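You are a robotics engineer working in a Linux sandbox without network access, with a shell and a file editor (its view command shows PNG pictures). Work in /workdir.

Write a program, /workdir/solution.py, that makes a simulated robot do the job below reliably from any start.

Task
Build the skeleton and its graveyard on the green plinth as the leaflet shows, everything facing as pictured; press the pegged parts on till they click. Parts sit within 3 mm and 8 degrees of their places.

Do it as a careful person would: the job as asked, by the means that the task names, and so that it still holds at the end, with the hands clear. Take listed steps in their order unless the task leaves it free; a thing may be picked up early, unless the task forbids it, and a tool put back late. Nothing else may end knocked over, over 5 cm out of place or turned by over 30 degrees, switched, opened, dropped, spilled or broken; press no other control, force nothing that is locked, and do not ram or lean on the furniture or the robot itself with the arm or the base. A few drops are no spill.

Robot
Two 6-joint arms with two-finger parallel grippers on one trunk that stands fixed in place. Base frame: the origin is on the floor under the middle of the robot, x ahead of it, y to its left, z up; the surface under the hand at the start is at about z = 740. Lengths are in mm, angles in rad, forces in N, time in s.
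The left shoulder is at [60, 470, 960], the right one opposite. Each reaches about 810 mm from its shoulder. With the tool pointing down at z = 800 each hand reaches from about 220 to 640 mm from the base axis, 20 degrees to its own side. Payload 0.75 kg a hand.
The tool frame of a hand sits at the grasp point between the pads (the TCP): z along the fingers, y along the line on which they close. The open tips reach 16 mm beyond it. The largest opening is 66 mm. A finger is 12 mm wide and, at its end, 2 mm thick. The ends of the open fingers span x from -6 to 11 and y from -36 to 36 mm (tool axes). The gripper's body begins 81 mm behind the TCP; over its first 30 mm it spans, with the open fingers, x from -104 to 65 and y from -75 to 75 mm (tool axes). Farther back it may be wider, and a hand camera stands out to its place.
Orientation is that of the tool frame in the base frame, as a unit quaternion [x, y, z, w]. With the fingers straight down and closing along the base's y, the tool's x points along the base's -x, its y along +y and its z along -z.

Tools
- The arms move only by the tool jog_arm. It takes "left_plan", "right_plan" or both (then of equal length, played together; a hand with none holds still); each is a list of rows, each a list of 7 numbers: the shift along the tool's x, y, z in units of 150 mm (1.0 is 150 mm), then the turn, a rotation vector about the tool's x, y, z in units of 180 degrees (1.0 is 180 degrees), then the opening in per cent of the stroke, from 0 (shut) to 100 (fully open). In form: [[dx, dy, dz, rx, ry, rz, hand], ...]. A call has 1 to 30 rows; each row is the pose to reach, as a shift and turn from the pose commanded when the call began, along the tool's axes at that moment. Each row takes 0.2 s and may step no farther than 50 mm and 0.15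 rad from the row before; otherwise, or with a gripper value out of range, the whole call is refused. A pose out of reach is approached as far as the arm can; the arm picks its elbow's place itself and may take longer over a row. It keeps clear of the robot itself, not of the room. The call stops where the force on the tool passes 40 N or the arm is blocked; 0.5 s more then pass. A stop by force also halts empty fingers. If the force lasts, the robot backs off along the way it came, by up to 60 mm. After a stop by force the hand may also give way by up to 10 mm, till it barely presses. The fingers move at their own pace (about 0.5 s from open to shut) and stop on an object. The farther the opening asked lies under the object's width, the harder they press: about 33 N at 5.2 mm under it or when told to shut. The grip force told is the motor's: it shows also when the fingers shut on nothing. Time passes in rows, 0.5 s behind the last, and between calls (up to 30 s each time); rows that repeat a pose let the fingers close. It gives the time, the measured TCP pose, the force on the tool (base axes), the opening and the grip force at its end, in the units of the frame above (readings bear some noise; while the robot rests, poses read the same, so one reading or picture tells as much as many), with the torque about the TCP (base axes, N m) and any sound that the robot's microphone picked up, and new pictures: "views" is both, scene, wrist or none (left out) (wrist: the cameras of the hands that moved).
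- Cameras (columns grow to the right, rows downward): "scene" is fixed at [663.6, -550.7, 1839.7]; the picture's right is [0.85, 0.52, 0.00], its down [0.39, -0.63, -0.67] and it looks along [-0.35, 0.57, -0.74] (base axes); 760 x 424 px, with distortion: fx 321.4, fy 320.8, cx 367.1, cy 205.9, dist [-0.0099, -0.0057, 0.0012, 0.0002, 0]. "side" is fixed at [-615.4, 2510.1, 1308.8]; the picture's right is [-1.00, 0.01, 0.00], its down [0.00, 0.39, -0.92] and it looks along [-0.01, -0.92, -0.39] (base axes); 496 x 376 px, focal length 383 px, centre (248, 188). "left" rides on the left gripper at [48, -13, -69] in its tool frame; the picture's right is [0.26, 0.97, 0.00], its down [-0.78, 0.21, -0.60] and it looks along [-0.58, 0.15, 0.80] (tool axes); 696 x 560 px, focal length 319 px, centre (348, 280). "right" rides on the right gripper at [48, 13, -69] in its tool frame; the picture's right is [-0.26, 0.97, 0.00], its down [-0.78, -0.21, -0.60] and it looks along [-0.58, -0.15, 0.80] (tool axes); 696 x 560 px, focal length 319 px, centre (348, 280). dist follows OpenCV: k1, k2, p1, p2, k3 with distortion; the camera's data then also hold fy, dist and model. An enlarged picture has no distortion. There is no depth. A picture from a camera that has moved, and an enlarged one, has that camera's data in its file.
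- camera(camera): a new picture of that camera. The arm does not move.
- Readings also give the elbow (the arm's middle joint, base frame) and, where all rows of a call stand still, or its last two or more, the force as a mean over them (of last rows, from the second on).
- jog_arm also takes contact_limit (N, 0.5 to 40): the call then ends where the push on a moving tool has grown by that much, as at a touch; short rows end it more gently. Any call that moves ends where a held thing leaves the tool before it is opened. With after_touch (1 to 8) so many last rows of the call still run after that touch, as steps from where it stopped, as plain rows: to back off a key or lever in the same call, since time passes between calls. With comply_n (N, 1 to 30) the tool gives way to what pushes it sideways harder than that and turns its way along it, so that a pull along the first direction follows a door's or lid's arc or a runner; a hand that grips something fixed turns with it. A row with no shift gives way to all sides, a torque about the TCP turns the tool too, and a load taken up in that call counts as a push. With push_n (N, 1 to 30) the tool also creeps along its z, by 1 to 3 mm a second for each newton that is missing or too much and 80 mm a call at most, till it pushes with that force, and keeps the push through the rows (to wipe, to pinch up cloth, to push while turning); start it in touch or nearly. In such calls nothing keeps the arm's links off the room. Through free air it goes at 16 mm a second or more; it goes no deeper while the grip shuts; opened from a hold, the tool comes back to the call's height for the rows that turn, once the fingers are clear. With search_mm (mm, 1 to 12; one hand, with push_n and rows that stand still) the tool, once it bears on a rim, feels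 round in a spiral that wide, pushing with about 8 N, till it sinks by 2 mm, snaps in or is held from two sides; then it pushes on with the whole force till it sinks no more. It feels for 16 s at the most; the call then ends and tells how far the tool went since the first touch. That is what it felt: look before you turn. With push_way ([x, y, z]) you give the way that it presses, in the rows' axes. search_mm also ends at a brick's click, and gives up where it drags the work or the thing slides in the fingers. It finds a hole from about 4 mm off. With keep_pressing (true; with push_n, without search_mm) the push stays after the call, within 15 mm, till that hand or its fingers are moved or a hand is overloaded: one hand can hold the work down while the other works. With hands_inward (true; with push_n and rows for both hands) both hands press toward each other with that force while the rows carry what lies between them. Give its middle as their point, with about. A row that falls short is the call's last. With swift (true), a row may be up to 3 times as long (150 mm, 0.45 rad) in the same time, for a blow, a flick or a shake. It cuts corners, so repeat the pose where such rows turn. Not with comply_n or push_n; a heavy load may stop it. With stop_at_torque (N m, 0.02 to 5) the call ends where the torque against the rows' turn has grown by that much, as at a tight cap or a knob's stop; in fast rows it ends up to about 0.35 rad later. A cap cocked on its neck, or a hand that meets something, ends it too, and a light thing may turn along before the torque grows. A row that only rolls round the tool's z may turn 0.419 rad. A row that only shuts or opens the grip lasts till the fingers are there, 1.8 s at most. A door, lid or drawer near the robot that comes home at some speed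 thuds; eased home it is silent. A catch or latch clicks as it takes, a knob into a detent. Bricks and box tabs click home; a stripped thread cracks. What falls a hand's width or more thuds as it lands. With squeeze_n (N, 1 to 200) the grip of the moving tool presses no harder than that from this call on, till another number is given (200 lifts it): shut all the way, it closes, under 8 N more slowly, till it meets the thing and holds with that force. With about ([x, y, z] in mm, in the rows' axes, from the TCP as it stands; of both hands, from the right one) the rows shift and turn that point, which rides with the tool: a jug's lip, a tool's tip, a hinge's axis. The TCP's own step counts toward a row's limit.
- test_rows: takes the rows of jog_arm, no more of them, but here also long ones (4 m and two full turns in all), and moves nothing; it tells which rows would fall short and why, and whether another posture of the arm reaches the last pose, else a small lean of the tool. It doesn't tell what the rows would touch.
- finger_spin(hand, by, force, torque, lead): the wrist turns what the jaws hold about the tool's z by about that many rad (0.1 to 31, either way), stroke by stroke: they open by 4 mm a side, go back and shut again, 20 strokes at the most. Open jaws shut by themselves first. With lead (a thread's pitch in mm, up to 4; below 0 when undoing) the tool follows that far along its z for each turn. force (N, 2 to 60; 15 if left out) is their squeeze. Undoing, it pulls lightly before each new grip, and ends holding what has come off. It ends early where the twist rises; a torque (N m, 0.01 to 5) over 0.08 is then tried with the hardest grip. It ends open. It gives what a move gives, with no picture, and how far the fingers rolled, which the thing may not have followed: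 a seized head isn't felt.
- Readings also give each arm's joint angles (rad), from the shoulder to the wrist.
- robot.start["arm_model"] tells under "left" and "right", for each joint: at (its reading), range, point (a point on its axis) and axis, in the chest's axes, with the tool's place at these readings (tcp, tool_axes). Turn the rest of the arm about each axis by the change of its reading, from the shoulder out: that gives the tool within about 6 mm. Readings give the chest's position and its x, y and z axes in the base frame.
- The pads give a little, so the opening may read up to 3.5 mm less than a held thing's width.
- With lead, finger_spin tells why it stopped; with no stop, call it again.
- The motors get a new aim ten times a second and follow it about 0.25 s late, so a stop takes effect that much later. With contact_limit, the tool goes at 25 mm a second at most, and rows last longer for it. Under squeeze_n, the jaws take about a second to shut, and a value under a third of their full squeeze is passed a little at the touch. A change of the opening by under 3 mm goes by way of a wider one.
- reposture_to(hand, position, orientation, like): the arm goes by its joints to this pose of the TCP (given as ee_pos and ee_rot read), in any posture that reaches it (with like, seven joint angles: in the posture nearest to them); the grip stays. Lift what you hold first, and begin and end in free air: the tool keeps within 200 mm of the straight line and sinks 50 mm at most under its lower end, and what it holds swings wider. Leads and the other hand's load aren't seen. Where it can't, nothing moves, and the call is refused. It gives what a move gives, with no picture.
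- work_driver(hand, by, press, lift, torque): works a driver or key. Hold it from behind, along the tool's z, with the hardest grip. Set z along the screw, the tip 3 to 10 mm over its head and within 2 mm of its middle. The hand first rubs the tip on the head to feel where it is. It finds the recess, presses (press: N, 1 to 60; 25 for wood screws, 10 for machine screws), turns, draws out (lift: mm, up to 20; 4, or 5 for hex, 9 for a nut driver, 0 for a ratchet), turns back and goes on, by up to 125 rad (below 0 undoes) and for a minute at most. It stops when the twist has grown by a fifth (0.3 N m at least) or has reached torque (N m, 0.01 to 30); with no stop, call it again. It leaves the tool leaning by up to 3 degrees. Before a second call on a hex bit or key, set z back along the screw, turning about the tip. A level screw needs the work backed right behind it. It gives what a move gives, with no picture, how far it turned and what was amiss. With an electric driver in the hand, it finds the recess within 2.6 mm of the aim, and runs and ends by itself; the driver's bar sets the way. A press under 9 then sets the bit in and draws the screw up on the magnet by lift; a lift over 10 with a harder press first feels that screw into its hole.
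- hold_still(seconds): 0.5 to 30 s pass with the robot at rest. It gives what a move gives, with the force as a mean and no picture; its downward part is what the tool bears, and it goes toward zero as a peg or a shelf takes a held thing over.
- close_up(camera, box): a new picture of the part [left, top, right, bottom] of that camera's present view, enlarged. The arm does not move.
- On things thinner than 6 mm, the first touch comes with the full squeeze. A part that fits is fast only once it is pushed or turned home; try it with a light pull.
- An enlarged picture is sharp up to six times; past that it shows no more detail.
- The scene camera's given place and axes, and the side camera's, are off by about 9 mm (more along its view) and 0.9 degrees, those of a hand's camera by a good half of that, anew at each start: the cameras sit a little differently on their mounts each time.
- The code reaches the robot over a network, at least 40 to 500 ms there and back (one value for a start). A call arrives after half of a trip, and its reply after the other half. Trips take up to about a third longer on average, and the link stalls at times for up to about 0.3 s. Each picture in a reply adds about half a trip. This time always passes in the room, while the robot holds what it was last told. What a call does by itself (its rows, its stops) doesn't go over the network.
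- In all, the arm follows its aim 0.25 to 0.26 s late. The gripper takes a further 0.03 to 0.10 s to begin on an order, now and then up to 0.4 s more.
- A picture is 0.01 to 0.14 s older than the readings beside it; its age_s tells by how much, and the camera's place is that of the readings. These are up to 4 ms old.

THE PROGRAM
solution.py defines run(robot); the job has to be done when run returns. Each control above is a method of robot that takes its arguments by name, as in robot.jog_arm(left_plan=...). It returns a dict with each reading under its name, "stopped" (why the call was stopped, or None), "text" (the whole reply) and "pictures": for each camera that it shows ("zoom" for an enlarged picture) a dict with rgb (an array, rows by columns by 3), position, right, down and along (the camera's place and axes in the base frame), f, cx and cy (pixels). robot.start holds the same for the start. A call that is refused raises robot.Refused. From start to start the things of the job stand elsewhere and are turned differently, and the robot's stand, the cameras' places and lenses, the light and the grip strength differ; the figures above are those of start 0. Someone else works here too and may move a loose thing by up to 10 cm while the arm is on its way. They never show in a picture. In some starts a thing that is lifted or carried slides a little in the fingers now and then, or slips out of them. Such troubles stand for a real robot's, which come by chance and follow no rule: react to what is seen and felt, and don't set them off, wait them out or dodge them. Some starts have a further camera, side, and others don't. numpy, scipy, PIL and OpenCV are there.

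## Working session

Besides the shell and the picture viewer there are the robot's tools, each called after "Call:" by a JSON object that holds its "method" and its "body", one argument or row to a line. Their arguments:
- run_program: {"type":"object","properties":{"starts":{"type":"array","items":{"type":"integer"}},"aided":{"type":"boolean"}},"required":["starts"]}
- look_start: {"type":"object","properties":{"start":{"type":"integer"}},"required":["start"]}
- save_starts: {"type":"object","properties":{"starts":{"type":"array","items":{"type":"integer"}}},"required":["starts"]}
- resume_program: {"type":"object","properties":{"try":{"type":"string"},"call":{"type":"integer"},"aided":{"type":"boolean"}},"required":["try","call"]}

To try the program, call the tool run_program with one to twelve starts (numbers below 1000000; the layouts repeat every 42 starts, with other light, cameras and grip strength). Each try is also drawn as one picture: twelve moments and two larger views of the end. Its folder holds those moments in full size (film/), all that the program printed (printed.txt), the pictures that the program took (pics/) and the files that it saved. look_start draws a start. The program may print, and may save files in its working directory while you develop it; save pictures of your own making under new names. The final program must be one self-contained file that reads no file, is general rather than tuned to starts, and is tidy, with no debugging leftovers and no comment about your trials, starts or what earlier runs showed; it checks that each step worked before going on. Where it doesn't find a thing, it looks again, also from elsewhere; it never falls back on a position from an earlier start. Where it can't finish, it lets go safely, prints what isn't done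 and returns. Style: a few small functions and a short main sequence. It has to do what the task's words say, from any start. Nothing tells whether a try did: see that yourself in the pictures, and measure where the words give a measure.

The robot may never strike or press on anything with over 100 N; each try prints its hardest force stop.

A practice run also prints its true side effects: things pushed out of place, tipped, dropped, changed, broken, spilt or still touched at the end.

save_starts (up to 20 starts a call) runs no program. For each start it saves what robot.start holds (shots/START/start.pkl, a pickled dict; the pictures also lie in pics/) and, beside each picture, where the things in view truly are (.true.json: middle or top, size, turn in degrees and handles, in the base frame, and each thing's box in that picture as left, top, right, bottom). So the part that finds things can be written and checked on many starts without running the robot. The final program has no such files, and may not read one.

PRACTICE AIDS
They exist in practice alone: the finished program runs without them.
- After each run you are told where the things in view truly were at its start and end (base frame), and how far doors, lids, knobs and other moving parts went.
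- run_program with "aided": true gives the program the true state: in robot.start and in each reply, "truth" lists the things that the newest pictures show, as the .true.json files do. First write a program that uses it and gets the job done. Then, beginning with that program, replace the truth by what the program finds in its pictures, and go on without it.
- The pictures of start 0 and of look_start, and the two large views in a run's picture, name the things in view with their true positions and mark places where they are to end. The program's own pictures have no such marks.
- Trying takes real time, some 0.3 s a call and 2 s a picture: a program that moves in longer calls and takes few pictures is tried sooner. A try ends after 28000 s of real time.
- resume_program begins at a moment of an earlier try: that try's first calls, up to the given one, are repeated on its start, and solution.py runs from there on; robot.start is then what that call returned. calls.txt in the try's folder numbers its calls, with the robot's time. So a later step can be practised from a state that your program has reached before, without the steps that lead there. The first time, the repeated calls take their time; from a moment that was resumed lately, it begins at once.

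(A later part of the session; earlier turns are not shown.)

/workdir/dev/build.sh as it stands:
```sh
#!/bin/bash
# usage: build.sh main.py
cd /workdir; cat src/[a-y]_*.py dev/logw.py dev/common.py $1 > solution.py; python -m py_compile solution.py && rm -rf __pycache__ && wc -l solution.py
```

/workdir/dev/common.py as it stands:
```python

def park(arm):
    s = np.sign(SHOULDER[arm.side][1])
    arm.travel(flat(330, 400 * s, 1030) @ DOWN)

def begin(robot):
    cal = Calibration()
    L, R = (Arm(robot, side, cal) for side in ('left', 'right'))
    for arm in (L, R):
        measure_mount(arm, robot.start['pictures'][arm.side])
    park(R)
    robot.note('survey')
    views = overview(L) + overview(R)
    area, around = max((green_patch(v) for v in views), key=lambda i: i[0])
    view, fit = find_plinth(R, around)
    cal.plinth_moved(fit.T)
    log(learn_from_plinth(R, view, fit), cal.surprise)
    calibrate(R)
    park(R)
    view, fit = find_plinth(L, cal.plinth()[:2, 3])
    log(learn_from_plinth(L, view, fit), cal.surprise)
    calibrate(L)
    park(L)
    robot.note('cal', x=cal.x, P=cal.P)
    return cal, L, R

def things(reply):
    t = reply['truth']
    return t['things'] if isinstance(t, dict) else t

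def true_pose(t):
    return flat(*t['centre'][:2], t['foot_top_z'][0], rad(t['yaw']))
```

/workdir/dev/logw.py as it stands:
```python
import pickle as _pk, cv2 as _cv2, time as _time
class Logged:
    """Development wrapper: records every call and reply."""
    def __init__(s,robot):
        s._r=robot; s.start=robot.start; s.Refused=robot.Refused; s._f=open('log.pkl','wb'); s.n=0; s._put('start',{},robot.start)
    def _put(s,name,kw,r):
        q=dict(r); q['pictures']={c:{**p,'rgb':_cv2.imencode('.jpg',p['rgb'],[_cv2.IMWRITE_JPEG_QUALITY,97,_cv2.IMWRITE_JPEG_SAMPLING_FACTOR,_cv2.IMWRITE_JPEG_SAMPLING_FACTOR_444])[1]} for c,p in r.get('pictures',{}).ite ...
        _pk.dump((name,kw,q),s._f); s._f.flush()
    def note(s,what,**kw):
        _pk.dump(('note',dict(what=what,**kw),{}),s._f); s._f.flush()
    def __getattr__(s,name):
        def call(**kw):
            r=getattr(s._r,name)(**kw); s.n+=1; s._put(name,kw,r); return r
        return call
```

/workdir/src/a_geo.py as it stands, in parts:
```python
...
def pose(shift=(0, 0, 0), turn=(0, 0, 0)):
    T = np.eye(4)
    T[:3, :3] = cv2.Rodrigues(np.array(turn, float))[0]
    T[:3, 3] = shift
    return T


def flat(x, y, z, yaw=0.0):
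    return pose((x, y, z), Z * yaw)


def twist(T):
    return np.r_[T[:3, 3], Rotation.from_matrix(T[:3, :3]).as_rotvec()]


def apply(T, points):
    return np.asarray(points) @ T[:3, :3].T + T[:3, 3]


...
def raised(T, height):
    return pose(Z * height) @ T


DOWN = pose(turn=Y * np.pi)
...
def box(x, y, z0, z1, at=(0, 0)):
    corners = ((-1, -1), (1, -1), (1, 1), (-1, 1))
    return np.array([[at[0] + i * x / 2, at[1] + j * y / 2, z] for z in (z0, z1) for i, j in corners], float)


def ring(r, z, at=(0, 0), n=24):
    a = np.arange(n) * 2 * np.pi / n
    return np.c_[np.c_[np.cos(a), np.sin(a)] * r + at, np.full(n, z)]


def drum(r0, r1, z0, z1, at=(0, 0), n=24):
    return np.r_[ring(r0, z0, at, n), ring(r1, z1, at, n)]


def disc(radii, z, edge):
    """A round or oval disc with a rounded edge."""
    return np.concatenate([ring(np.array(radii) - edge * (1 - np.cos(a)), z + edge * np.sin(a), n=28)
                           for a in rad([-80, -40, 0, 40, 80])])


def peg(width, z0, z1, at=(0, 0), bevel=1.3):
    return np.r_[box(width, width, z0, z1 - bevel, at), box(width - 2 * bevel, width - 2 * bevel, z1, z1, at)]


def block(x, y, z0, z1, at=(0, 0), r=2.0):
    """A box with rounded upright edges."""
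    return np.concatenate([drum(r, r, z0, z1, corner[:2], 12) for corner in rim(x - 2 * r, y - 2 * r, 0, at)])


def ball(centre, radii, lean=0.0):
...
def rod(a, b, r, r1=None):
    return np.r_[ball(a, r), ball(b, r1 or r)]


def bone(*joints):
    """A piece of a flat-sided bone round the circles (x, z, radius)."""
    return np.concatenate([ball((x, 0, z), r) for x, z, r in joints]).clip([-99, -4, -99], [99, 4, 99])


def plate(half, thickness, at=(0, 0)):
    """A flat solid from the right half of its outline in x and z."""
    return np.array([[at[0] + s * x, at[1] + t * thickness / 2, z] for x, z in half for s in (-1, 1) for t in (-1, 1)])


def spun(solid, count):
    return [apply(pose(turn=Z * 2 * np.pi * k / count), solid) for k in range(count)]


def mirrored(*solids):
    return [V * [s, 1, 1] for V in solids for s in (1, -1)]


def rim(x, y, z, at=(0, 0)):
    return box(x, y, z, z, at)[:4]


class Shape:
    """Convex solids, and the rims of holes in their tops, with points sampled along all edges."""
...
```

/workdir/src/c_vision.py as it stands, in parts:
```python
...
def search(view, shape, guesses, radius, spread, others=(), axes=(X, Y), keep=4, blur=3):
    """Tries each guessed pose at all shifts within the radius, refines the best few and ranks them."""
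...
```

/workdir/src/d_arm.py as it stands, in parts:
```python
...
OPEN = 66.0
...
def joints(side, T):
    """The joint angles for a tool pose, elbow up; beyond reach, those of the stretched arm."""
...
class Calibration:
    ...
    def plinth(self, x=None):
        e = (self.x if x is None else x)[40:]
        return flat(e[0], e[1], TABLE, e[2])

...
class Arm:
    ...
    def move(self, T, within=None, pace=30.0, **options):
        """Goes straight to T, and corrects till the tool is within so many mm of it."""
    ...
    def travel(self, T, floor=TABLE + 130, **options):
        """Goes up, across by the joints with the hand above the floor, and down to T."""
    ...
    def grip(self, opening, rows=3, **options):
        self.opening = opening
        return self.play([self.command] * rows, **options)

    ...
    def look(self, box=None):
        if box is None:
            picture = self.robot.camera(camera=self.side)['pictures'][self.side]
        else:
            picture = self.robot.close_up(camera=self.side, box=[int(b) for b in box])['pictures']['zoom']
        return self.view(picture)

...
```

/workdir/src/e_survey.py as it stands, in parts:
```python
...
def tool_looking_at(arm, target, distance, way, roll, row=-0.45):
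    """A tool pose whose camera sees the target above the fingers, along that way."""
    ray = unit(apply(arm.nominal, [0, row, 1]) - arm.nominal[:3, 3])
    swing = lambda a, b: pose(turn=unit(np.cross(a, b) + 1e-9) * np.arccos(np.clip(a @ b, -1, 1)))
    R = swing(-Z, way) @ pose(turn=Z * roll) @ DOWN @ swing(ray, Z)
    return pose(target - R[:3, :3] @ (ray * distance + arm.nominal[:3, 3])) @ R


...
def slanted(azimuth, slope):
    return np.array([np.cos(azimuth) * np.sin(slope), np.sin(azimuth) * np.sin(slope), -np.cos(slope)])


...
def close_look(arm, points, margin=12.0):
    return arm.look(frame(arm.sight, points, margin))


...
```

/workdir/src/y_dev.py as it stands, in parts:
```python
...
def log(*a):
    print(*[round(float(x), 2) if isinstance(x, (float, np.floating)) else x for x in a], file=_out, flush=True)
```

View /tmp/m.png

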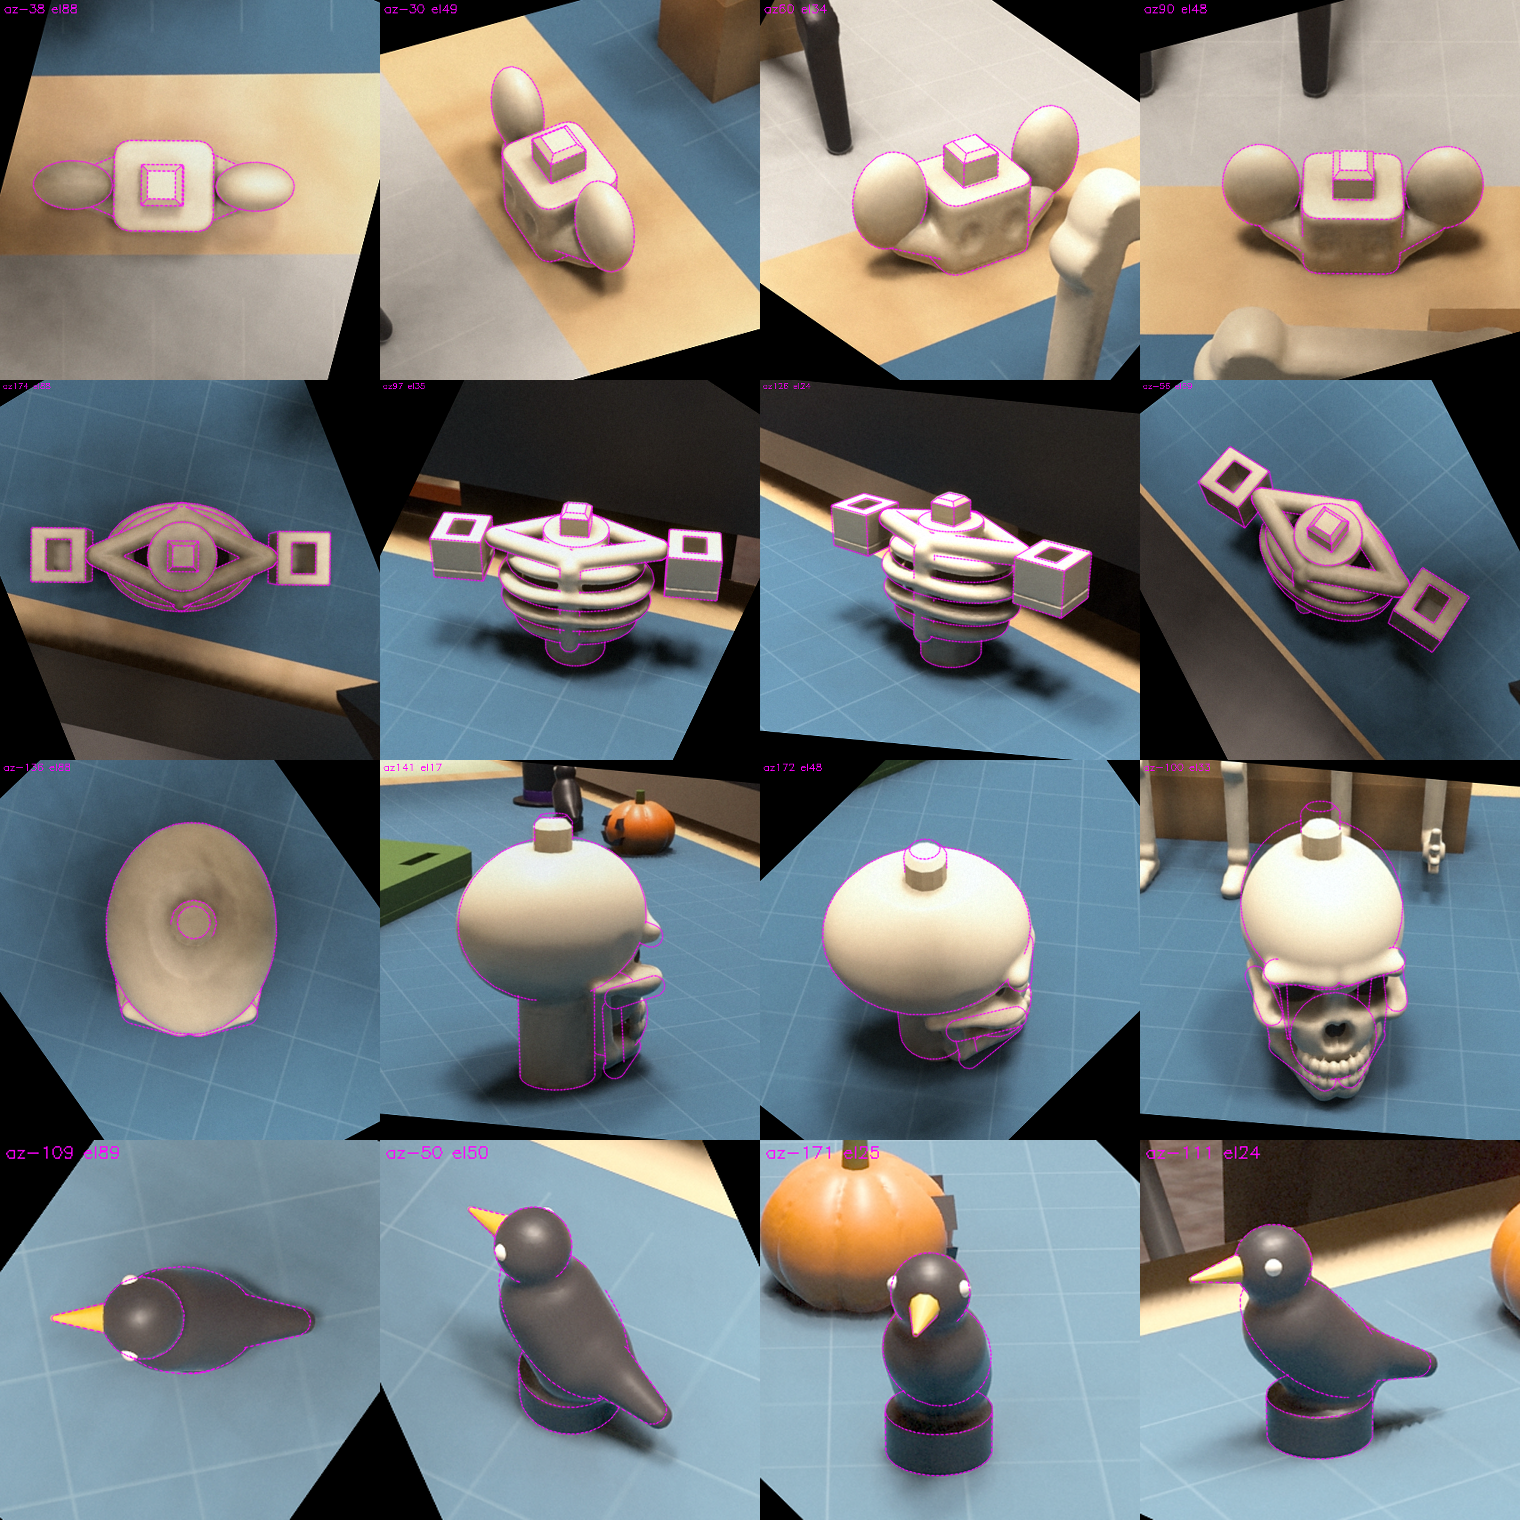

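View /tmp/m1.png

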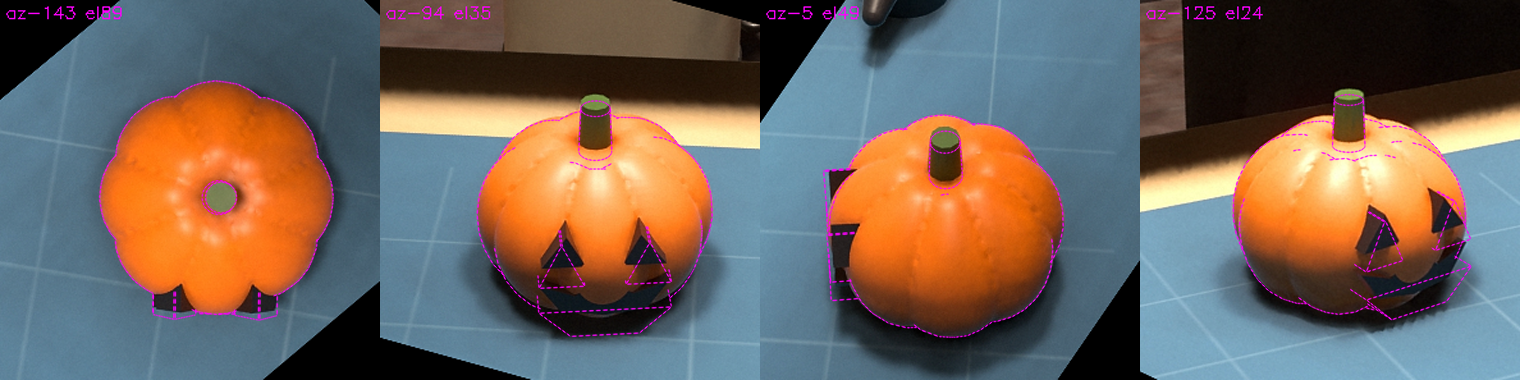

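```bash
cd /workdir; cat > src/b_models.py <<'E'


# ---------------------------------------------------------------- the kit

PLINTH = Shape([np.r_[box(190, 114, 0, 13), box(174, 130, 0, 13)], box(71, 49, 13, 16.5, (0, 19)),
                box(68.1, 46.1, 16, 53, (0, 19)), peg(10, 53, 61, (0, 26)), peg(8, 13, 20, (-66, -6))],
               [*mirrored(rim(24.2, 6.3, 13, (66, 42)), rim(24.1, 6.2, 13, (66, -52)), rim(6.2, 10.2, 53, (15, 5))),
                ring(6.4, 13, (66, -6))], step=2.5)
TAB = box(23, 5, -9, 0)
SHAPES = dict(
    gravestone=Shape([plate([(19, 0), (19, 38.4), (16.1, 45.8), (7.7, 52)], 8), peg(5.3, 52, 58), TAB]),
    cross=Shape([box(30, 8, 0, 6.4), box(10.7, 8, 6.4, 63), box(38, 8, 38.8, 49.3),
                 apply(pose((0, 0, 44), X * np.pi / 2), drum(12, 12, -2.5, 2.5)), TAB]),
    fence=Shape([box(48, 6, 0, 5), box(48, 6, 22, 26), TAB,
                 *[plate([(2, 5), (2, 31), (0.2, 36)], 6, (x, 0)) for x in range(-20, 21, 10)]]),
    candle=Shape([drum(5.9, 5.9, -9, 32), ball((0, 0, 38.5), (2.9, 2.9, 6.5))]),
    hat=Shape([drum(19, 19, 0, 2), drum(12.2, 13.4, 2, 26), drum(12.8, 12.8, 2, 7.7)]),
    leg=Shape([bone((0, 5.8, 5.3)), bone((2, 5.9, 4.2), (34, 9, 3.9)), bone((34.3, 9.6, 5.3)), bone((38, 4.6, 4.4)),
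               bone((36.2, 4, 3.8), (40.3, -30, 3.3)), bone((40.5, -29.7, 4.2)), bone((40.7, -35.6, 4.3), (55.4, -36.6, 3.5)), box(9, 5, -8, 2)]),
    arm=Shape([bone((0, 6, 5.3)), bone((2, 5.9, 4.1), (12, 4.9, 4)), bone((12.9, 4.2, 4.6)), bone((13, 3, 3.4), (15.9, -30, 3.2)),
               bone((15.5, -30.3, 4)), bone((16, -29.9, 3.6), (42, -21.5, 2.9)), bone((42, -21.3, 4.1)), box(9, 5, -8, 2),
               *[bone((43.5, -20.5, 1.5), (x, z, 1.4)) for x, z in ((45.4, -11.2), (52.3, -14), (54.2, -18.5), (53.1, -22.9))]]),
    backbone=Shape([*[disc((9.9, 9.9), 3.7 + k * 7.5, 2.6) for k in range(4)], peg(8, 29, 36), drum(6.9, 6.9, 0, 28)]),
    pelvis=Shape([block(20, 18.3, 0, 17, r=3), peg(8, 17, 24),
                  *mirrored(ball((18.4, 0, 16.4), (7.8, 4.9, 10.8)), np.r_[ball((17.1, 0, 8.6), 3.6), ball((7.9, 0, 5.1), (4, 7.8, 4.8))])]),
    ribcage=Shape([drum(9.5, 9.5, 0, 44), peg(8, 44, 51), *mirrored(box(15, 15, 28.3, 41.8, (34, 0))),
                   *[rod((0, s * 11, 40.3), (u * 23.9, 0, 39.2), 3.1) for s in (1, -1) for u in (1, -1)],
                   *spun(rod((0, 13.5, 12.9), (0, 12.5, 38.6), 2.8), 2), disc((19.2, 14.2), 13.8, 2.2), disc((22.9, 16.3), 20.6, 2.2),
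                   disc((23.4, 16.5), 28, 2.2), disc((20.7, 14.7), 33.4, 2.2)], mirrored(rim(6.7, 8.7, 41.8, (34, 0)))),
    skull=Shape([drum(9.5, 9.5, 0, 25), ball((0, 0.4, 41), (19.5, 24.3, 19.6)), np.r_[drum(4.5, 4.5, 59, 64.4, n=12), ring(3.2, 66, n=12)],
                 *mirrored(rod((13.5, -19.3, 35.7), (2, -22.3, 35.2), 2.7), rod((15, -19, 23.3), (17.6, -4, 24.2), 2.5),
                           rod((14.2, -5.9, 20), (13, -7.9, 5), 2.3), rod((12.8, -7.9, 3.9), (3, -21.7, 3.1), 2.7)), ball((0, -16.7, 12.6), (10.7, 9.8, 11.2))]),
    raven=Shape([drum(8, 8, 0, 6.8), ball((-1.1, 0, 16.6), (13.3, 7.7, 6.9), 45), ball((-6.9, 0, 28.9), 5.5),
                 rod((-11.9, 0, 28.8), (-18.9, 0, 28.3), 2, 0.4), rod((6.2, 0, 12.2), (15.6, 0, 9.1), 4.2, 2.1)]),
    pumpkin=Shape([*spun(ball((7.6, 0, 11.3), (9.2, 9.3, 11.2)), 8), drum(2.3, 2, 22, 29),
                   *mirrored(plate([(3.1, 13), (0.1, 18.2)], 8, (5.9, -12.5))), plate([(9.1, 9), (5.7, 5.5)], 8, (0, -12.5))]))
E
cat >> dev/common.py <<'E'

NAMES = {'gravestone': 'gravestone', 'grave cross': 'cross', 'picket fence': 'fence', 'toy candle': 'candle', 'top hat': 'hat', 'leg bone': 'leg',
         'arm bone': 'arm', 'backbone': 'backbone', 'pelvis': 'pelvis', 'ribcage': 'ribcage', 'grinning skull': 'skull', 'raven': 'raven', 'grinning pumpkin': 'pumpkin'}
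ORIGIN = dict(gravestone=flat(0, 0, 9), cross=flat(0, 0, 9), fence=flat(0, 0, 9), candle=flat(0, 0, 9), leg=flat(-26.7, 0, 40), arm=flat(-24, 0, 36.5) @ pose(turn=Y * rad(4)), skull=flat(0, 2, 0))

def true_parts(robot, cal):
    th = list(things(robot.start))
    fix = pose(cal.plinth()[:3,3] - true_pose(th[0])[:3,3])
    return [(NAMES[t['name']], fix @ true_pose(t) @ ORIGIN.get(NAMES[t['name']], np.eye(4))) for t in th if t['name'] in NAMES]
E
cat > dev/m3.py <<'E'

GRIPS = dict(gravestone=((0, 0, 44), 0, 8), cross=((0, 0, 50), 0, 8), fence=((0, 0, 32), 0, 6), candle=((0, 0, 30), 0, 12), pumpkin=((0, 0, 19), 90, 34),
             raven=((-1, 0, 19), 0, 16), pelvis=((0, 0, 19), 0, 18), backbone=((0, 0, 26), 0, 20), ribcage=((0, 0, 36), 0, 33), skull=((0, 0, 46), 90, 39),
             hat=((0, 0, 21), 0, 26), leg=((4, 0, 18), 0, 8), arm=((4, 0, 17.5), 0, 8))

def locate(arm, shape, T, radius=8):
    view = close_look(arm, apply(T, shape.corners), 25)
    fit = search(view, shape, [T], radius, (3, 3, 2, .015, .015, .04), keep=3, blur=5)[0]
    log('  locate', fit.score, twist(inv(T) @ fit.T) * [1, 1, 1, 57, 57, 57])
    return fit.T

def run(robot):
    robot = Logged(robot)
    cal, L, R = begin(robot)
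    parts = true_parts(robot, cal)
    parts.append(('hat', flat(207.5, -290, 740)))
    parts.sort(key=lambda p: p[1][1, 3])
    done = set()
    for name, T in parts:
        if name in done or name == 'arm' and T[1, 3] < 70: continue
        done.add(name)
        arm, other = (L, R) if T[1, 3] > 0 else (R, L)
        s = 1 if arm is L else -1
        at, yaw, width = GRIPS[name]
        G = max((flat(*at, rad(yaw + a)) @ DOWN for a in (0, 180)), key=lambda G: -abs(joints(arm.side, T @ G)[5]))
        if name == 'hat': G = flat(*at, 0) @ DOWN
        if T[0, 3] < 240:
            G = min((G @ pose(turn=Y * rad(a)) for a in (-25, 25)), key=lambda G: (T @ G)[0, 2])
        log(name, joints(arm.side, T @ G))
        robot.note('pick', name=name, T=T, G=G)
        arm.opening = min(OPEN, width + 22)
        arm.travel(T @ G @ pose(-Z * 60))
        T = locate(arm, SHAPES[name], T)
        arm.move(T @ G @ pose(-Z * 15), 1.5)
        T = locate(arm, SHAPES[name], T, 4)
        arm.move(T @ G, 1)
        log('  at', twist(inv(T @ G) @ arm.tool)[:3])
        arm.grip(0, 4); home = arm.tool
        log('  width', arm.width, width, arm.reply[arm.side + '_grip_force'])
        H = inv(arm.tool) @ T
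        arm.move(raised(home, 25), pace=6)
        robot.note('own', name=name, H=H)
        arm.look([174, 100, 522, 380])
        spot = np.array([400, 20 * s, 930.])
        for k, (yaw, tilt) in enumerate(((0, 0), (45, 0), (90, 0), (180, 0), (90, 55))):
            P = pose(spot) @ pose(turn=X * rad(-s * tilt)) @ pose(turn=Z * rad(-s * (yaw - 20))) @ DOWN
            arm.travel(P)
            held = arm.tool @ H
            mid = apply(held, (SHAPES[name].corners.min(0) + SHAPES[name].corners.max(0)) / 2)
            if k in (0, 4):
                other.travel(tool_looking_at(other, mid, 190, slanted(s * rad(70), rad(88)), s * rad(70), row=-0.4))
            robot.note('held', name=name, T=held, hand=arm.tool, width=arm.width)
            close_look(other, ball(mid, np.ptp(SHAPES[name].corners, axis=0).max() / 2 + 12), 2)
        robot.note('own', name=name, H=H)
        arm.look([174, 100, 522, 380])
        park(other)
        arm.travel(raised(home, 25)); arm.move(raised(home, 12), 0.7)
        arm.move(home, pace=2); log('  back', twist(inv(home) @ arm.tool)[:3], arm.force)
        arm.grip(min(OPEN, width + 22), 3)
        arm.move(home @ pose(-Z * 50), pace=15)
        park(arm)
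E
dev/build.sh dev/m3.py
```

```text
821 solution.py
```

Call:
{"method": "run_program", "body": {
  "starts": [0],
  "aided": true
}}

```text
start 0: the program ran to its end; ended at 1515 s after 576 calls; force stops 53, the hardest at 126 N; side effects: sp belly was pushed out of place; sp belly is still touched; picture: runs/014_start0/film.png
truly, at the start (base frame, mm): graveyard plinth middle [421.0, -101.0, 771.0], turned -135.0 degrees; gravestone middle [486.0, -260.0, 776.0], turned -90.0 degrees; grave cross middle [486.0, -336.0, 779.0], turned -90.0 degrees; picket fence middle [431.0, -260.0, 766.0], turned -90.0 degrees; picket fence middle [431.0, -336.0, 766.0], turned -90.0 degrees; toy candle middle [388.0, -298.0, 770.0], turned -90.0 degrees; leg bone middle [464.0, 169.0, 767.0], turned 180.0 degrees; arm bone middle [465.0, 93.0, 768.0], turned 180.0 degrees; leg bone middle [464.0, 131.0, 767.0], turned 180.0 degrees; arm bone middle [465.0, 55.0, 768.0], turned 180.0 degrees; grinning pumpkin middle [220.0, -148.0, 755.0], turned 99.0 degrees; raven middle [233.0, -206.0, 757.0], turned 78.0 degrees; pelvis middle [472.0, 232.0, 753.0], turned 179.0 degrees; backbone middle [335.0, 226.0, 758.0], turned -136.0 degrees; ribcage middle [212.0, 63.0, 765.0], turned -77.0 degrees; grinning skull middle [354.0, 86.0, 773.0], turned -74.0 degrees
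truly, at the end (base frame, mm): graveyard plinth middle [425.0, -103.0, 771.0], turned -136.0 degrees; gravestone middle [486.0, -261.0, 777.0], turned -90.0 degrees; grave cross middle [486.0, -336.0, 779.0], turned -90.0 degrees; picket fence middle [431.0, -260.0, 766.0], turned -90.0 degrees; picket fence middle [431.0, -337.0, 766.0], turned -89.0 degrees; toy candle middle [387.0, -298.0, 770.0], turned -90.0 degrees; leg bone middle [464.0, 169.0, 767.0], turned 180.0 degrees; arm bone middle [465.0, 93.0, 768.0], turned 180.0 degrees; leg bone middle [464.0, 131.0, 767.0], turned 180.0 degrees; arm bone middle [465.0, 55.0, 768.0], turned 180.0 degrees; grinning pumpkin middle [220.0, -148.0, 755.0], turned 99.0 degrees; raven middle [226.0, -55.0, 757.0], turned 75.0 degrees; pelvis middle [472.0, 232.0, 753.0], turned 179.0 degrees; backbone middle [335.0, 226.0, 758.0], turned -136.0 degrees; ribcage middle [212.0, 63.0, 765.0], turned -77.0 degrees; grinning skull middle [354.0, 86.0, 773.0], turned -74.0 degrees
```

```bash
cd /workdir; tail -n +19 runs/014_start0/out.txt
```

```text
cross [ 0.3  -0.84  1.5   0.    0.91 -1.27]
  locate 0.64 [ 0.58 -3.13 -2.71 -0.05  0.19 -0.58]
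  locate 0.62 [-0.57  0.19  0.17  0.11  0.08 -0.07]
  at [-0.92 -0.31 -0.23]
  width 7.1 8 33.0
  back [-0.    0.9  -0.33] [-2.7 -0.1 -0.7]
fence [ 0.34 -0.92  1.74  0.    0.75 -1.23]
  locate 0.55 [-0.23 -2.31 -0.32  0.84  0.13 -0.62]
  locate 0.65 [-0.07 -0.54 -0.36 -0.83  0.11  0.06]
  at [0.33 0.28 0.3 ]
  width 5.5 6 33.4
  back [-4.18 -1.16 -7.66] [-7.  -1.5  7. ]
candle [ 0.48 -0.97  1.85  0.    0.69 -1.09]
  locate 0.49 [ 0.06 -2.32  1.11  0.28 -0.14 -0.22]
  locate 0.46 [-0.76  0.24 -1.31  0.14  0.17 -0.22]
  at [-0.66  1.74  0.11]
  width 10.8 12 32.8
  back [-0.   -0.42 -2.45] [-3.2 -2.6  0. ]
hat [ 0.66 -0.99  2.13  0.36  0.81  0.36]
  locate 0.61 [-0.43  0.02 -1.39  0.54 -0.41 -0.08]
  locate 0.56 [-0.14  0.25 -0.13 -0.16 -0.16 -0.06]
  at [-0.35 -0.06 -0.05]
  width 23.9 26 33.5
  back [-1.33  1.44 -0.84] [ 2.   1.8 -0.5]
gravestone [ 0.46 -0.75  1.36  0.    0.96 -1.11]
  locate 0.79 [ 0.1  -1.78 -2.38 -0.02  0.22 -0.56]
  locate 0.7 [-0.27 -0.12 -0.47  0.01 -0.07  0.11]
  at [ 0.15 -1.02  1.01]
  width 6.9 8 32.8
  back [ 0.58  1.2  -1.02] [-1.9 -0.5  0.7]
raven [ 1.08 -0.81  1.74 -0.14  1.06 -0.19]
  locate 0.62 [ 1.2   1.86  1.69 -0.3  -0.16  0.34]
  locate 0.59 [-0.33  0.49 -0.92  0.11 -0.07 -0.15]
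  at [  0.77  -1.41 -16.52]
  width 11.5 16 32.7
  back [-113.73   40.63  -75.74] [-2.  -4.5 -1.7]
pumpkin [ 0.95 -0.77  1.66  0.36  1.03  0.55]
  locate 0.0 [-7.31 10.06  0.    0.    0.   -0.  ]
  locate 0.0 [-2.8   3.85  0.    0.    0.   -0.  ]
  at [ -86.86  195.06 -217.66]
  width 0.0 34 24.9
STOP stopped in row 25 (left hand): the force on the tool passed its limit at 40 N (the readings are from after the stop) (hand on the other arm); the commanded pose is now the measured one [-1.17 -0.51  0.67 -0.18  0.55  0.05] [  5.4 -13.2  -1.4]
  back [ -2.45 -23.09   4.3 ] [-1.7 -3.6 -2. ]
ribcage [-1.25 -0.53  1.08  0.04  1.45  0.08]
  locate 0.68 [-2.69  4.21 -2.53  0.21 -0.22 -0.82]
  locate 0.68 [-0.23 -0.16 -0.1  -0.04  0.08 -0.01]
  at [ 17.44  -4.61 -60.16]
  width 0.0 33 25.6
  back [154.05 128.64 -31.53] [ 0.1  0.6 -1.8]
skull [-0.92 -0.69  1.29  0.    0.97 -1.2 ]
  locate 0.0 [ 4.53 -8.18  0.    0.    0.    0.  ]
  locate 0.0 [ 4.74 -8.56  0.    0.    0.    0.  ]
  at [-352.34   -4.16 -317.74]
  width 0.0 39 25.6
  back [-52.99 -50.33 -21.48] [ 8.9 -6.7  2.4]
arm [-0.75 -0.47  0.82  0.05  1.17 -0.77]
  locate 0.47 [-3.76  2.36  0.19  0.19  0.08 -0.79]
  locate 0.47 [ 0.46 -0.39  0.25  0.   -0.19 -0.26]
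  at [ 103.51  203.74 -422.21]
  width 0.0 8 26.0
STOP stopped in row 6 (left hand): the force on the tool passed its limit at 55 N (the readings are from after the stop); the commanded pose is now the measured one [-0.55 -1.15  2.39  0.28  0.4  -1.03] [-1.1  1.5  3.2]
STOP stopped in row 2 (left hand): the force on the tool passed its limit at 48 N (the readings are from after the stop); the commanded pose is now the measured one [-0.55 -1.15  2.38  0.28  0.4  -1.04] [-0.4 -0.3  5.2]
STOP stopped in row 2 (left hand): the force on the tool passed its limit at 54 N (the readings are from after the stop); the commanded pose is now the measured one [-0.55 -1.15  2.38  0.26  0.39 -1.03] [-0.4 -0.6  7. ]
STOP stopped in row 2 (left hand): the force on the tool passed its limit at 49 N (the readings are from after the stop); the commanded pose is now the measured one [-0.55 -1.15  2.39  0.27  0.39 -1.03] [-0.1  1.3  7.4]
STOP stopped in row 2 (left hand): the force on the tool passed its limit at 50 N (the readings are from after the stop); the commanded pose is now the measured one [-0.55 -1.15  2.39  0.27  0.39 -1.03] [-0.9  0.9  6.9]
STOP stopped in row 2 (left hand): the force on the tool passed its limit at 48 N (the readings are from after the stop); the commanded pose is now the measured one [-0.56 -1.15  2.39  0.28  0.39 -1.03] [-0.3  0.8  7.6]
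  back [ -3.82 194.06 431.38] [-0.3  0.8  7.6]
STOP stopped in row 2 (left hand): the force on the tool passed its limit at 48 N (the readings are from after the stop); the commanded pose is now the measured one [-0.52 -1.16  2.4   0.29  0.42 -1.02] [-0.5  1.8 10.2]
STOP stopped in row 2 (left hand): the force on the tool passed its limit at 68 N (the readings are from after the stop); the commanded pose is now the measured one [-0.51 -1.16  2.4   0.27  0.41 -1.  ] [-0.6  0.3 -0.8]
leg [-0.68 -0.52  0.91  0.    1.18 -0.68]
STOP stopped in row 2 (left hand): the force on the tool passed its limit at 66 N (the readings are from after the stop); the commanded pose is now the measured one [-0.5  -1.16  2.39  0.26  0.41 -0.98] [ 0.5 -2.7 -2.1]
  locate 0.0 [7.16 7.16 0.   0.   0.   0.  ]
STOP stopped in row 2 (left hand): the force on the tool passed its limit at 59 N (the readings are from after the stop); the commanded pose is now the measured one [-0.5  -1.16  2.4   0.26  0.41 -0.99] [ 1.8 -1.7 -2.1]
  locate 0.0 [4.06 4.06 0.   0.   0.   0.  ]
STOP stopped in row 2 (left hand): the force on the tool passed its limit at 50 N (the readings are from after the stop); the commanded pose is now the measured one [-0.5  -1.16  2.39  0.25  0.41 -0.98] [ 1.1 -2.1 -3. ]
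  at [213.8  265.63  40.24]
  width 0.0 8 25.5
STOP stopped in row 2 (left hand): the force on the tool passed its limit at 126 N (the readings are from after the stop); the commanded pose is now the measured one [-0.49 -1.15  2.4   0.24  0.39 -0.97] [ 1.1 -1.3  7.3]
STOP stopped in row 2 (left hand): the force on the tool passed its limit at 47 N (the readings are from after the stop); the commanded pose is now the measured one [-0.5  -1.15  2.4   0.24  0.39 -0.98] [0.1 0.5 3.3]
STOP stopped in row 2 (left hand): the force on the tool passed its limit at 61 N (the readings are from after the stop); the commanded pose is now the measured one [-0.5  -1.15  2.4   0.22  0.39 -0.96] [-0.1 -0.1  6.6]
STOP stopped in row 2 (left hand): the force on the tool passed its limit at 51 N (the readings are from after the stop); the commanded pose is now the measured one [-0.5  -1.15  2.4   0.22  0.39 -0.96] [-1.   0.1  7. ]
STOP stopped in row 2 (left hand): the force on the tool passed its limit at 48 N (the readings are from after the stop); the commanded pose is now the measured one [-0.5  -1.15  2.4   0.22  0.39 -0.95] [-0.6  0.6  7.6]
STOP stopped in row 2 (left hand): the force on the tool passed its limit at 55 N (the readings are from after the stop); the commanded pose is now the measured one [-0.5  -1.15  2.4   0.22  0.39 -0.96] [1.  0.1 5.7]
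STOP stopped in row 2 (left hand): the force on the tool passed its limit at 50 N (the readings are from after the stop); the commanded pose is now the measured one [-0.5  -1.15  2.4   0.22  0.39 -0.95] [0.5 0.  3.9]
STOP stopped in row 2 (left hand): the force on the tool passed its limit at 49 N (the readings are from after the stop); the commanded pose is now the measured one [-0.5  -1.15  2.4   0.21  0.38 -0.95] [-1.7  1.4  7.8]
STOP stopped in row 2 (left hand): the force on the tool passed its limit at 50 N (the readings are from after the stop); the commanded pose is now the measured one [-0.5  -1.15  2.4   0.21  0.38 -0.96] [-1.3  0.9  7.7]
  back [ 1.35 -5.64  1.68] [-1.3  0.9  7.7]
STOP stopped in row 2 (left hand): the force on the tool passed its limit at 62 N (the readings are from after the stop); the commanded pose is now the measured one [-0.46 -1.16  2.41  0.22  0.4  -0.92] [-0.1  1.9 11.1]
STOP stopped in row 2 (left hand): the force on the tool passed its limit at 50 N (the readings are from after the stop); the commanded pose is now the measured one [-0.46 -1.16  2.4   0.22  0.4  -0.94] [-0.2  1.2  5.5]
backbone [-0.74 -0.93  1.85  0.    0.65 -1.51]
STOP stopped in row 2 (left hand): the force on the tool passed its limit at 48 N (the readings are from after the stop); the commanded pose is now the measured one [-0.45 -1.17  2.41  0.22  0.4  -0.94] [1.  0.  0.9]
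  locate 0.0 [12.53  0.22  0.    0.    0.   -0.  ]
STOP stopped in row 2 (left hand): the force on the tool passed its limit at 66 N (the readings are from after the stop); the commanded pose is now the measured one [-0.44 -1.17  2.41  0.22  0.4  -0.94] [ 2.4 -3.5 -0.4]
  locate 0.0 [ 4.2   0.07  0.    0.    0.   -0.  ]
STOP stopped in row 2 (left hand): the force on the tool passed its limit at 55 N (the readings are from after the stop); the commanded pose is now the measured one [-0.44 -1.17  2.41  0.2   0.39 -0.93] [-1.4  0.7  5.5]
  at [-80.72 171.53   8.4 ]
  width 0.0 20 26.1
STOP stopped in row 2 (left hand): the force on the tool passed its limit at 63 N (the readings are from after the stop); the commanded pose is now the measured one [-0.44 -1.16  2.41  0.21  0.38 -0.93] [0.  0.9 5.3]
STOP stopped in row 2 (left hand): the force on the tool passed its limit at 48 N (the readings are from after the stop); the commanded pose is now the measured one [-0.45 -1.16  2.41  0.2   0.37 -0.93] [0.1 1.1 7.4]
STOP stopped in row 2 (left hand): the force on the tool passed its limit at 56 N (the readings are from after the stop); the commanded pose is now the measured one [-0.45 -1.16  2.41  0.21  0.37 -0.94] [0.2 0.3 7.3]
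STOP stopped in row 2 (left hand): the force on the tool passed its limit at 64 N (the readings are from after the stop); the commanded pose is now the measured one [-0.45 -1.16  2.41  0.2   0.37 -0.93] [ 0.3 -0.1  6.6]
STOP stopped in row 2 (left hand): the force on the tool passed its limit at 48 N (the readings are from after the stop); the commanded pose is now the measured one [-0.45 -1.16  2.41  0.2   0.36 -0.93] [-0.4  0.8  7.9]
STOP stopped in row 2 (left hand): the force on the tool passed its limit at 53 N (the readings are from after the stop); the commanded pose is now the measured one [-0.44 -1.16  2.41  0.19  0.36 -0.93] [-1.4  0.4  6.7]
STOP stopped in row 2 (left hand): the force on the tool passed its limit at 49 N (the readings are from after the stop); the commanded pose is now the measured one [-0.44 -1.16  2.41  0.19  0.36 -0.93] [-1.3  0.1  7. ]
STOP stopped in row 2 (left hand): the force on the tool passed its limit at 53 N (the readings are from after the stop); the commanded pose is now the measured one [-0.44 -1.16  2.41  0.19  0.36 -0.93] [-1.1  1.1  8. ]
STOP stopped in row 2 (left hand): the force on the tool passed its limit at 56 N (the readings are from after the stop); the commanded pose is now the measured one [-0.45 -1.16  2.41  0.2   0.36 -0.94] [-0.9  0.2  6.3]
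  back [-0.01 -4.29  2.53] [-0.9  0.2  6.3]
STOP stopped in row 1 (left hand): the force on the tool passed its limit at 49 N (the readings are from after the stop); the commanded pose is now the measured one [-0.4  -1.17  2.42  0.23  0.4  -0.94] [0.5 0.9 1. ]
STOP stopped in row 2 (left hand): the force on the tool passed its limit at 50 N (the readings are from after the stop); the commanded pose is now the measured one [-0.39 -1.17  2.42  0.23  0.4  -0.94] [0.3 1.  6.5]
STOP stopped in row 2 (left hand): the force on the tool passed its limit at 56 N (the readings are from after the stop); the commanded pose is now the measured one [-0.39 -1.17  2.42  0.22  0.39 -0.91] [-0.4  2.   8.4]
pelvis [-0.53 -0.67  1.35  0.    0.88 -0.52]
STOP stopped in row 2 (left hand): the force on the tool passed its limit at 50 N (the readings are from after the stop); the commanded pose is now the measured one [-0.39 -1.18  2.42  0.22  0.38 -0.91] [-0.1 -0.3  5.1]
  locate 0.0 [8.02 8.3  0.   0.   0.   0.  ]
STOP stopped in row 2 (left hand): the force on the tool passed its limit at 57 N (the readings are from after the stop); the commanded pose is now the measured one [-0.38 -1.18  2.42  0.19  0.38 -0.89] [-0.8  2.3  4.3]
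  locate 0.0 [4.45 4.61 0.   0.   0.   0.  ]
STOP stopped in row 2 (left hand): the force on the tool passed its limit at 54 N (the readings are from after the stop); the commanded pose is now the measured one [-0.39 -1.18  2.42  0.21  0.38 -0.9 ] [0.1 0.9 6.2]
  at [200.16 182.83   1.09]
  width 0.0 18 23.3
STOP stopped in row 2 (left hand): the force on the tool passed its limit at 62 N (the readings are from after the stop); the commanded pose is now the measured one [-0.38 -1.17  2.42  0.18  0.37 -0.88] [0.2 1.5 6.6]
STOP stopped in row 2 (left hand): the force on the tool passed its limit at 50 N (the readings are from after the stop); the commanded pose is now the measured one [-0.39 -1.17  2.42  0.19  0.37 -0.89] [ 0.2 -0.1  6.7]
STOP stopped in row 2 (left hand): the force on the tool passed its limit at 48 N (the readings are from after the stop); the commanded pose is now the measured one [-0.38 -1.17  2.42  0.18  0.36 -0.89] [0.1 1.  6.1]
STOP stopped in row 2 (left hand): the force on the tool passed its limit at 56 N (the readings are from after the stop); the commanded pose is now the measured one [-0.38 -1.17  2.42  0.17  0.36 -0.88] [-0.5 -0.3  6.6]
STOP stopped in row 2 (left hand): the force on the tool passed its limit at 48 N (the readings are from after the stop); the commanded pose is now the measured one [-0.38 -1.17  2.42  0.17  0.36 -0.87] [0.1 0.2 5. ]
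STOP stopped in row 2 (left hand): the force on the tool passed its limit at 53 N (the readings are from after the stop); the commanded pose is now the measured one [-0.38 -1.17  2.42  0.16  0.36 -0.86] [-0.4 -0.2  5.6]
STOP stopped in row 2 (left hand): the force on the tool passed its limit at 53 N (the readings are from after the stop); the commanded pose is now the measured one [-0.38 -1.17  2.43  0.17  0.35 -0.87] [0.6 0.2 5.1]
STOP stopped in row 2 (left hand): the force on the tool passed its limit at 49 N (the readings are from after the stop); the commanded pose is now the measured one [-0.38 -1.17  2.43  0.17  0.35 -0.88] [0.2 0.  6.5]
STOP stopped in row 2 (left hand): the force on the tool passed its limit at 50 N (the readings are from after the stop); the commanded pose is now the measured one [-0.38 -1.17  2.43  0.17  0.35 -0.87] [0.5 0.9 6.1]
  back [ 0.16 -2.93  2.7 ] [0.5 0.9 6.1]
STOP stopped in row 1 (left hand): the force on the tool passed its limit at 52 N (the readings are from after the stop); the commanded pose is now the measured one [-0.34 -1.18  2.43  0.21  0.38 -0.87] [ 1.5 -1.4 -2.3]
STOP stopped in row 2 (left hand): the force on the tool passed its limit at 54 N (the readings are from after the stop); the commanded pose is now the measured one [-0.32 -1.18  2.44  0.2   0.39 -0.86] [ 1.4  0.  -2.8]
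STOP stopped in row 2 (left hand): the force on the tool passed its limit at 66 N (the readings are from after the stop); the commanded pose is now the measured one [-0.33 -1.18  2.44  0.2   0.38 -0.85] [-0.4  0.3  6.3]
```

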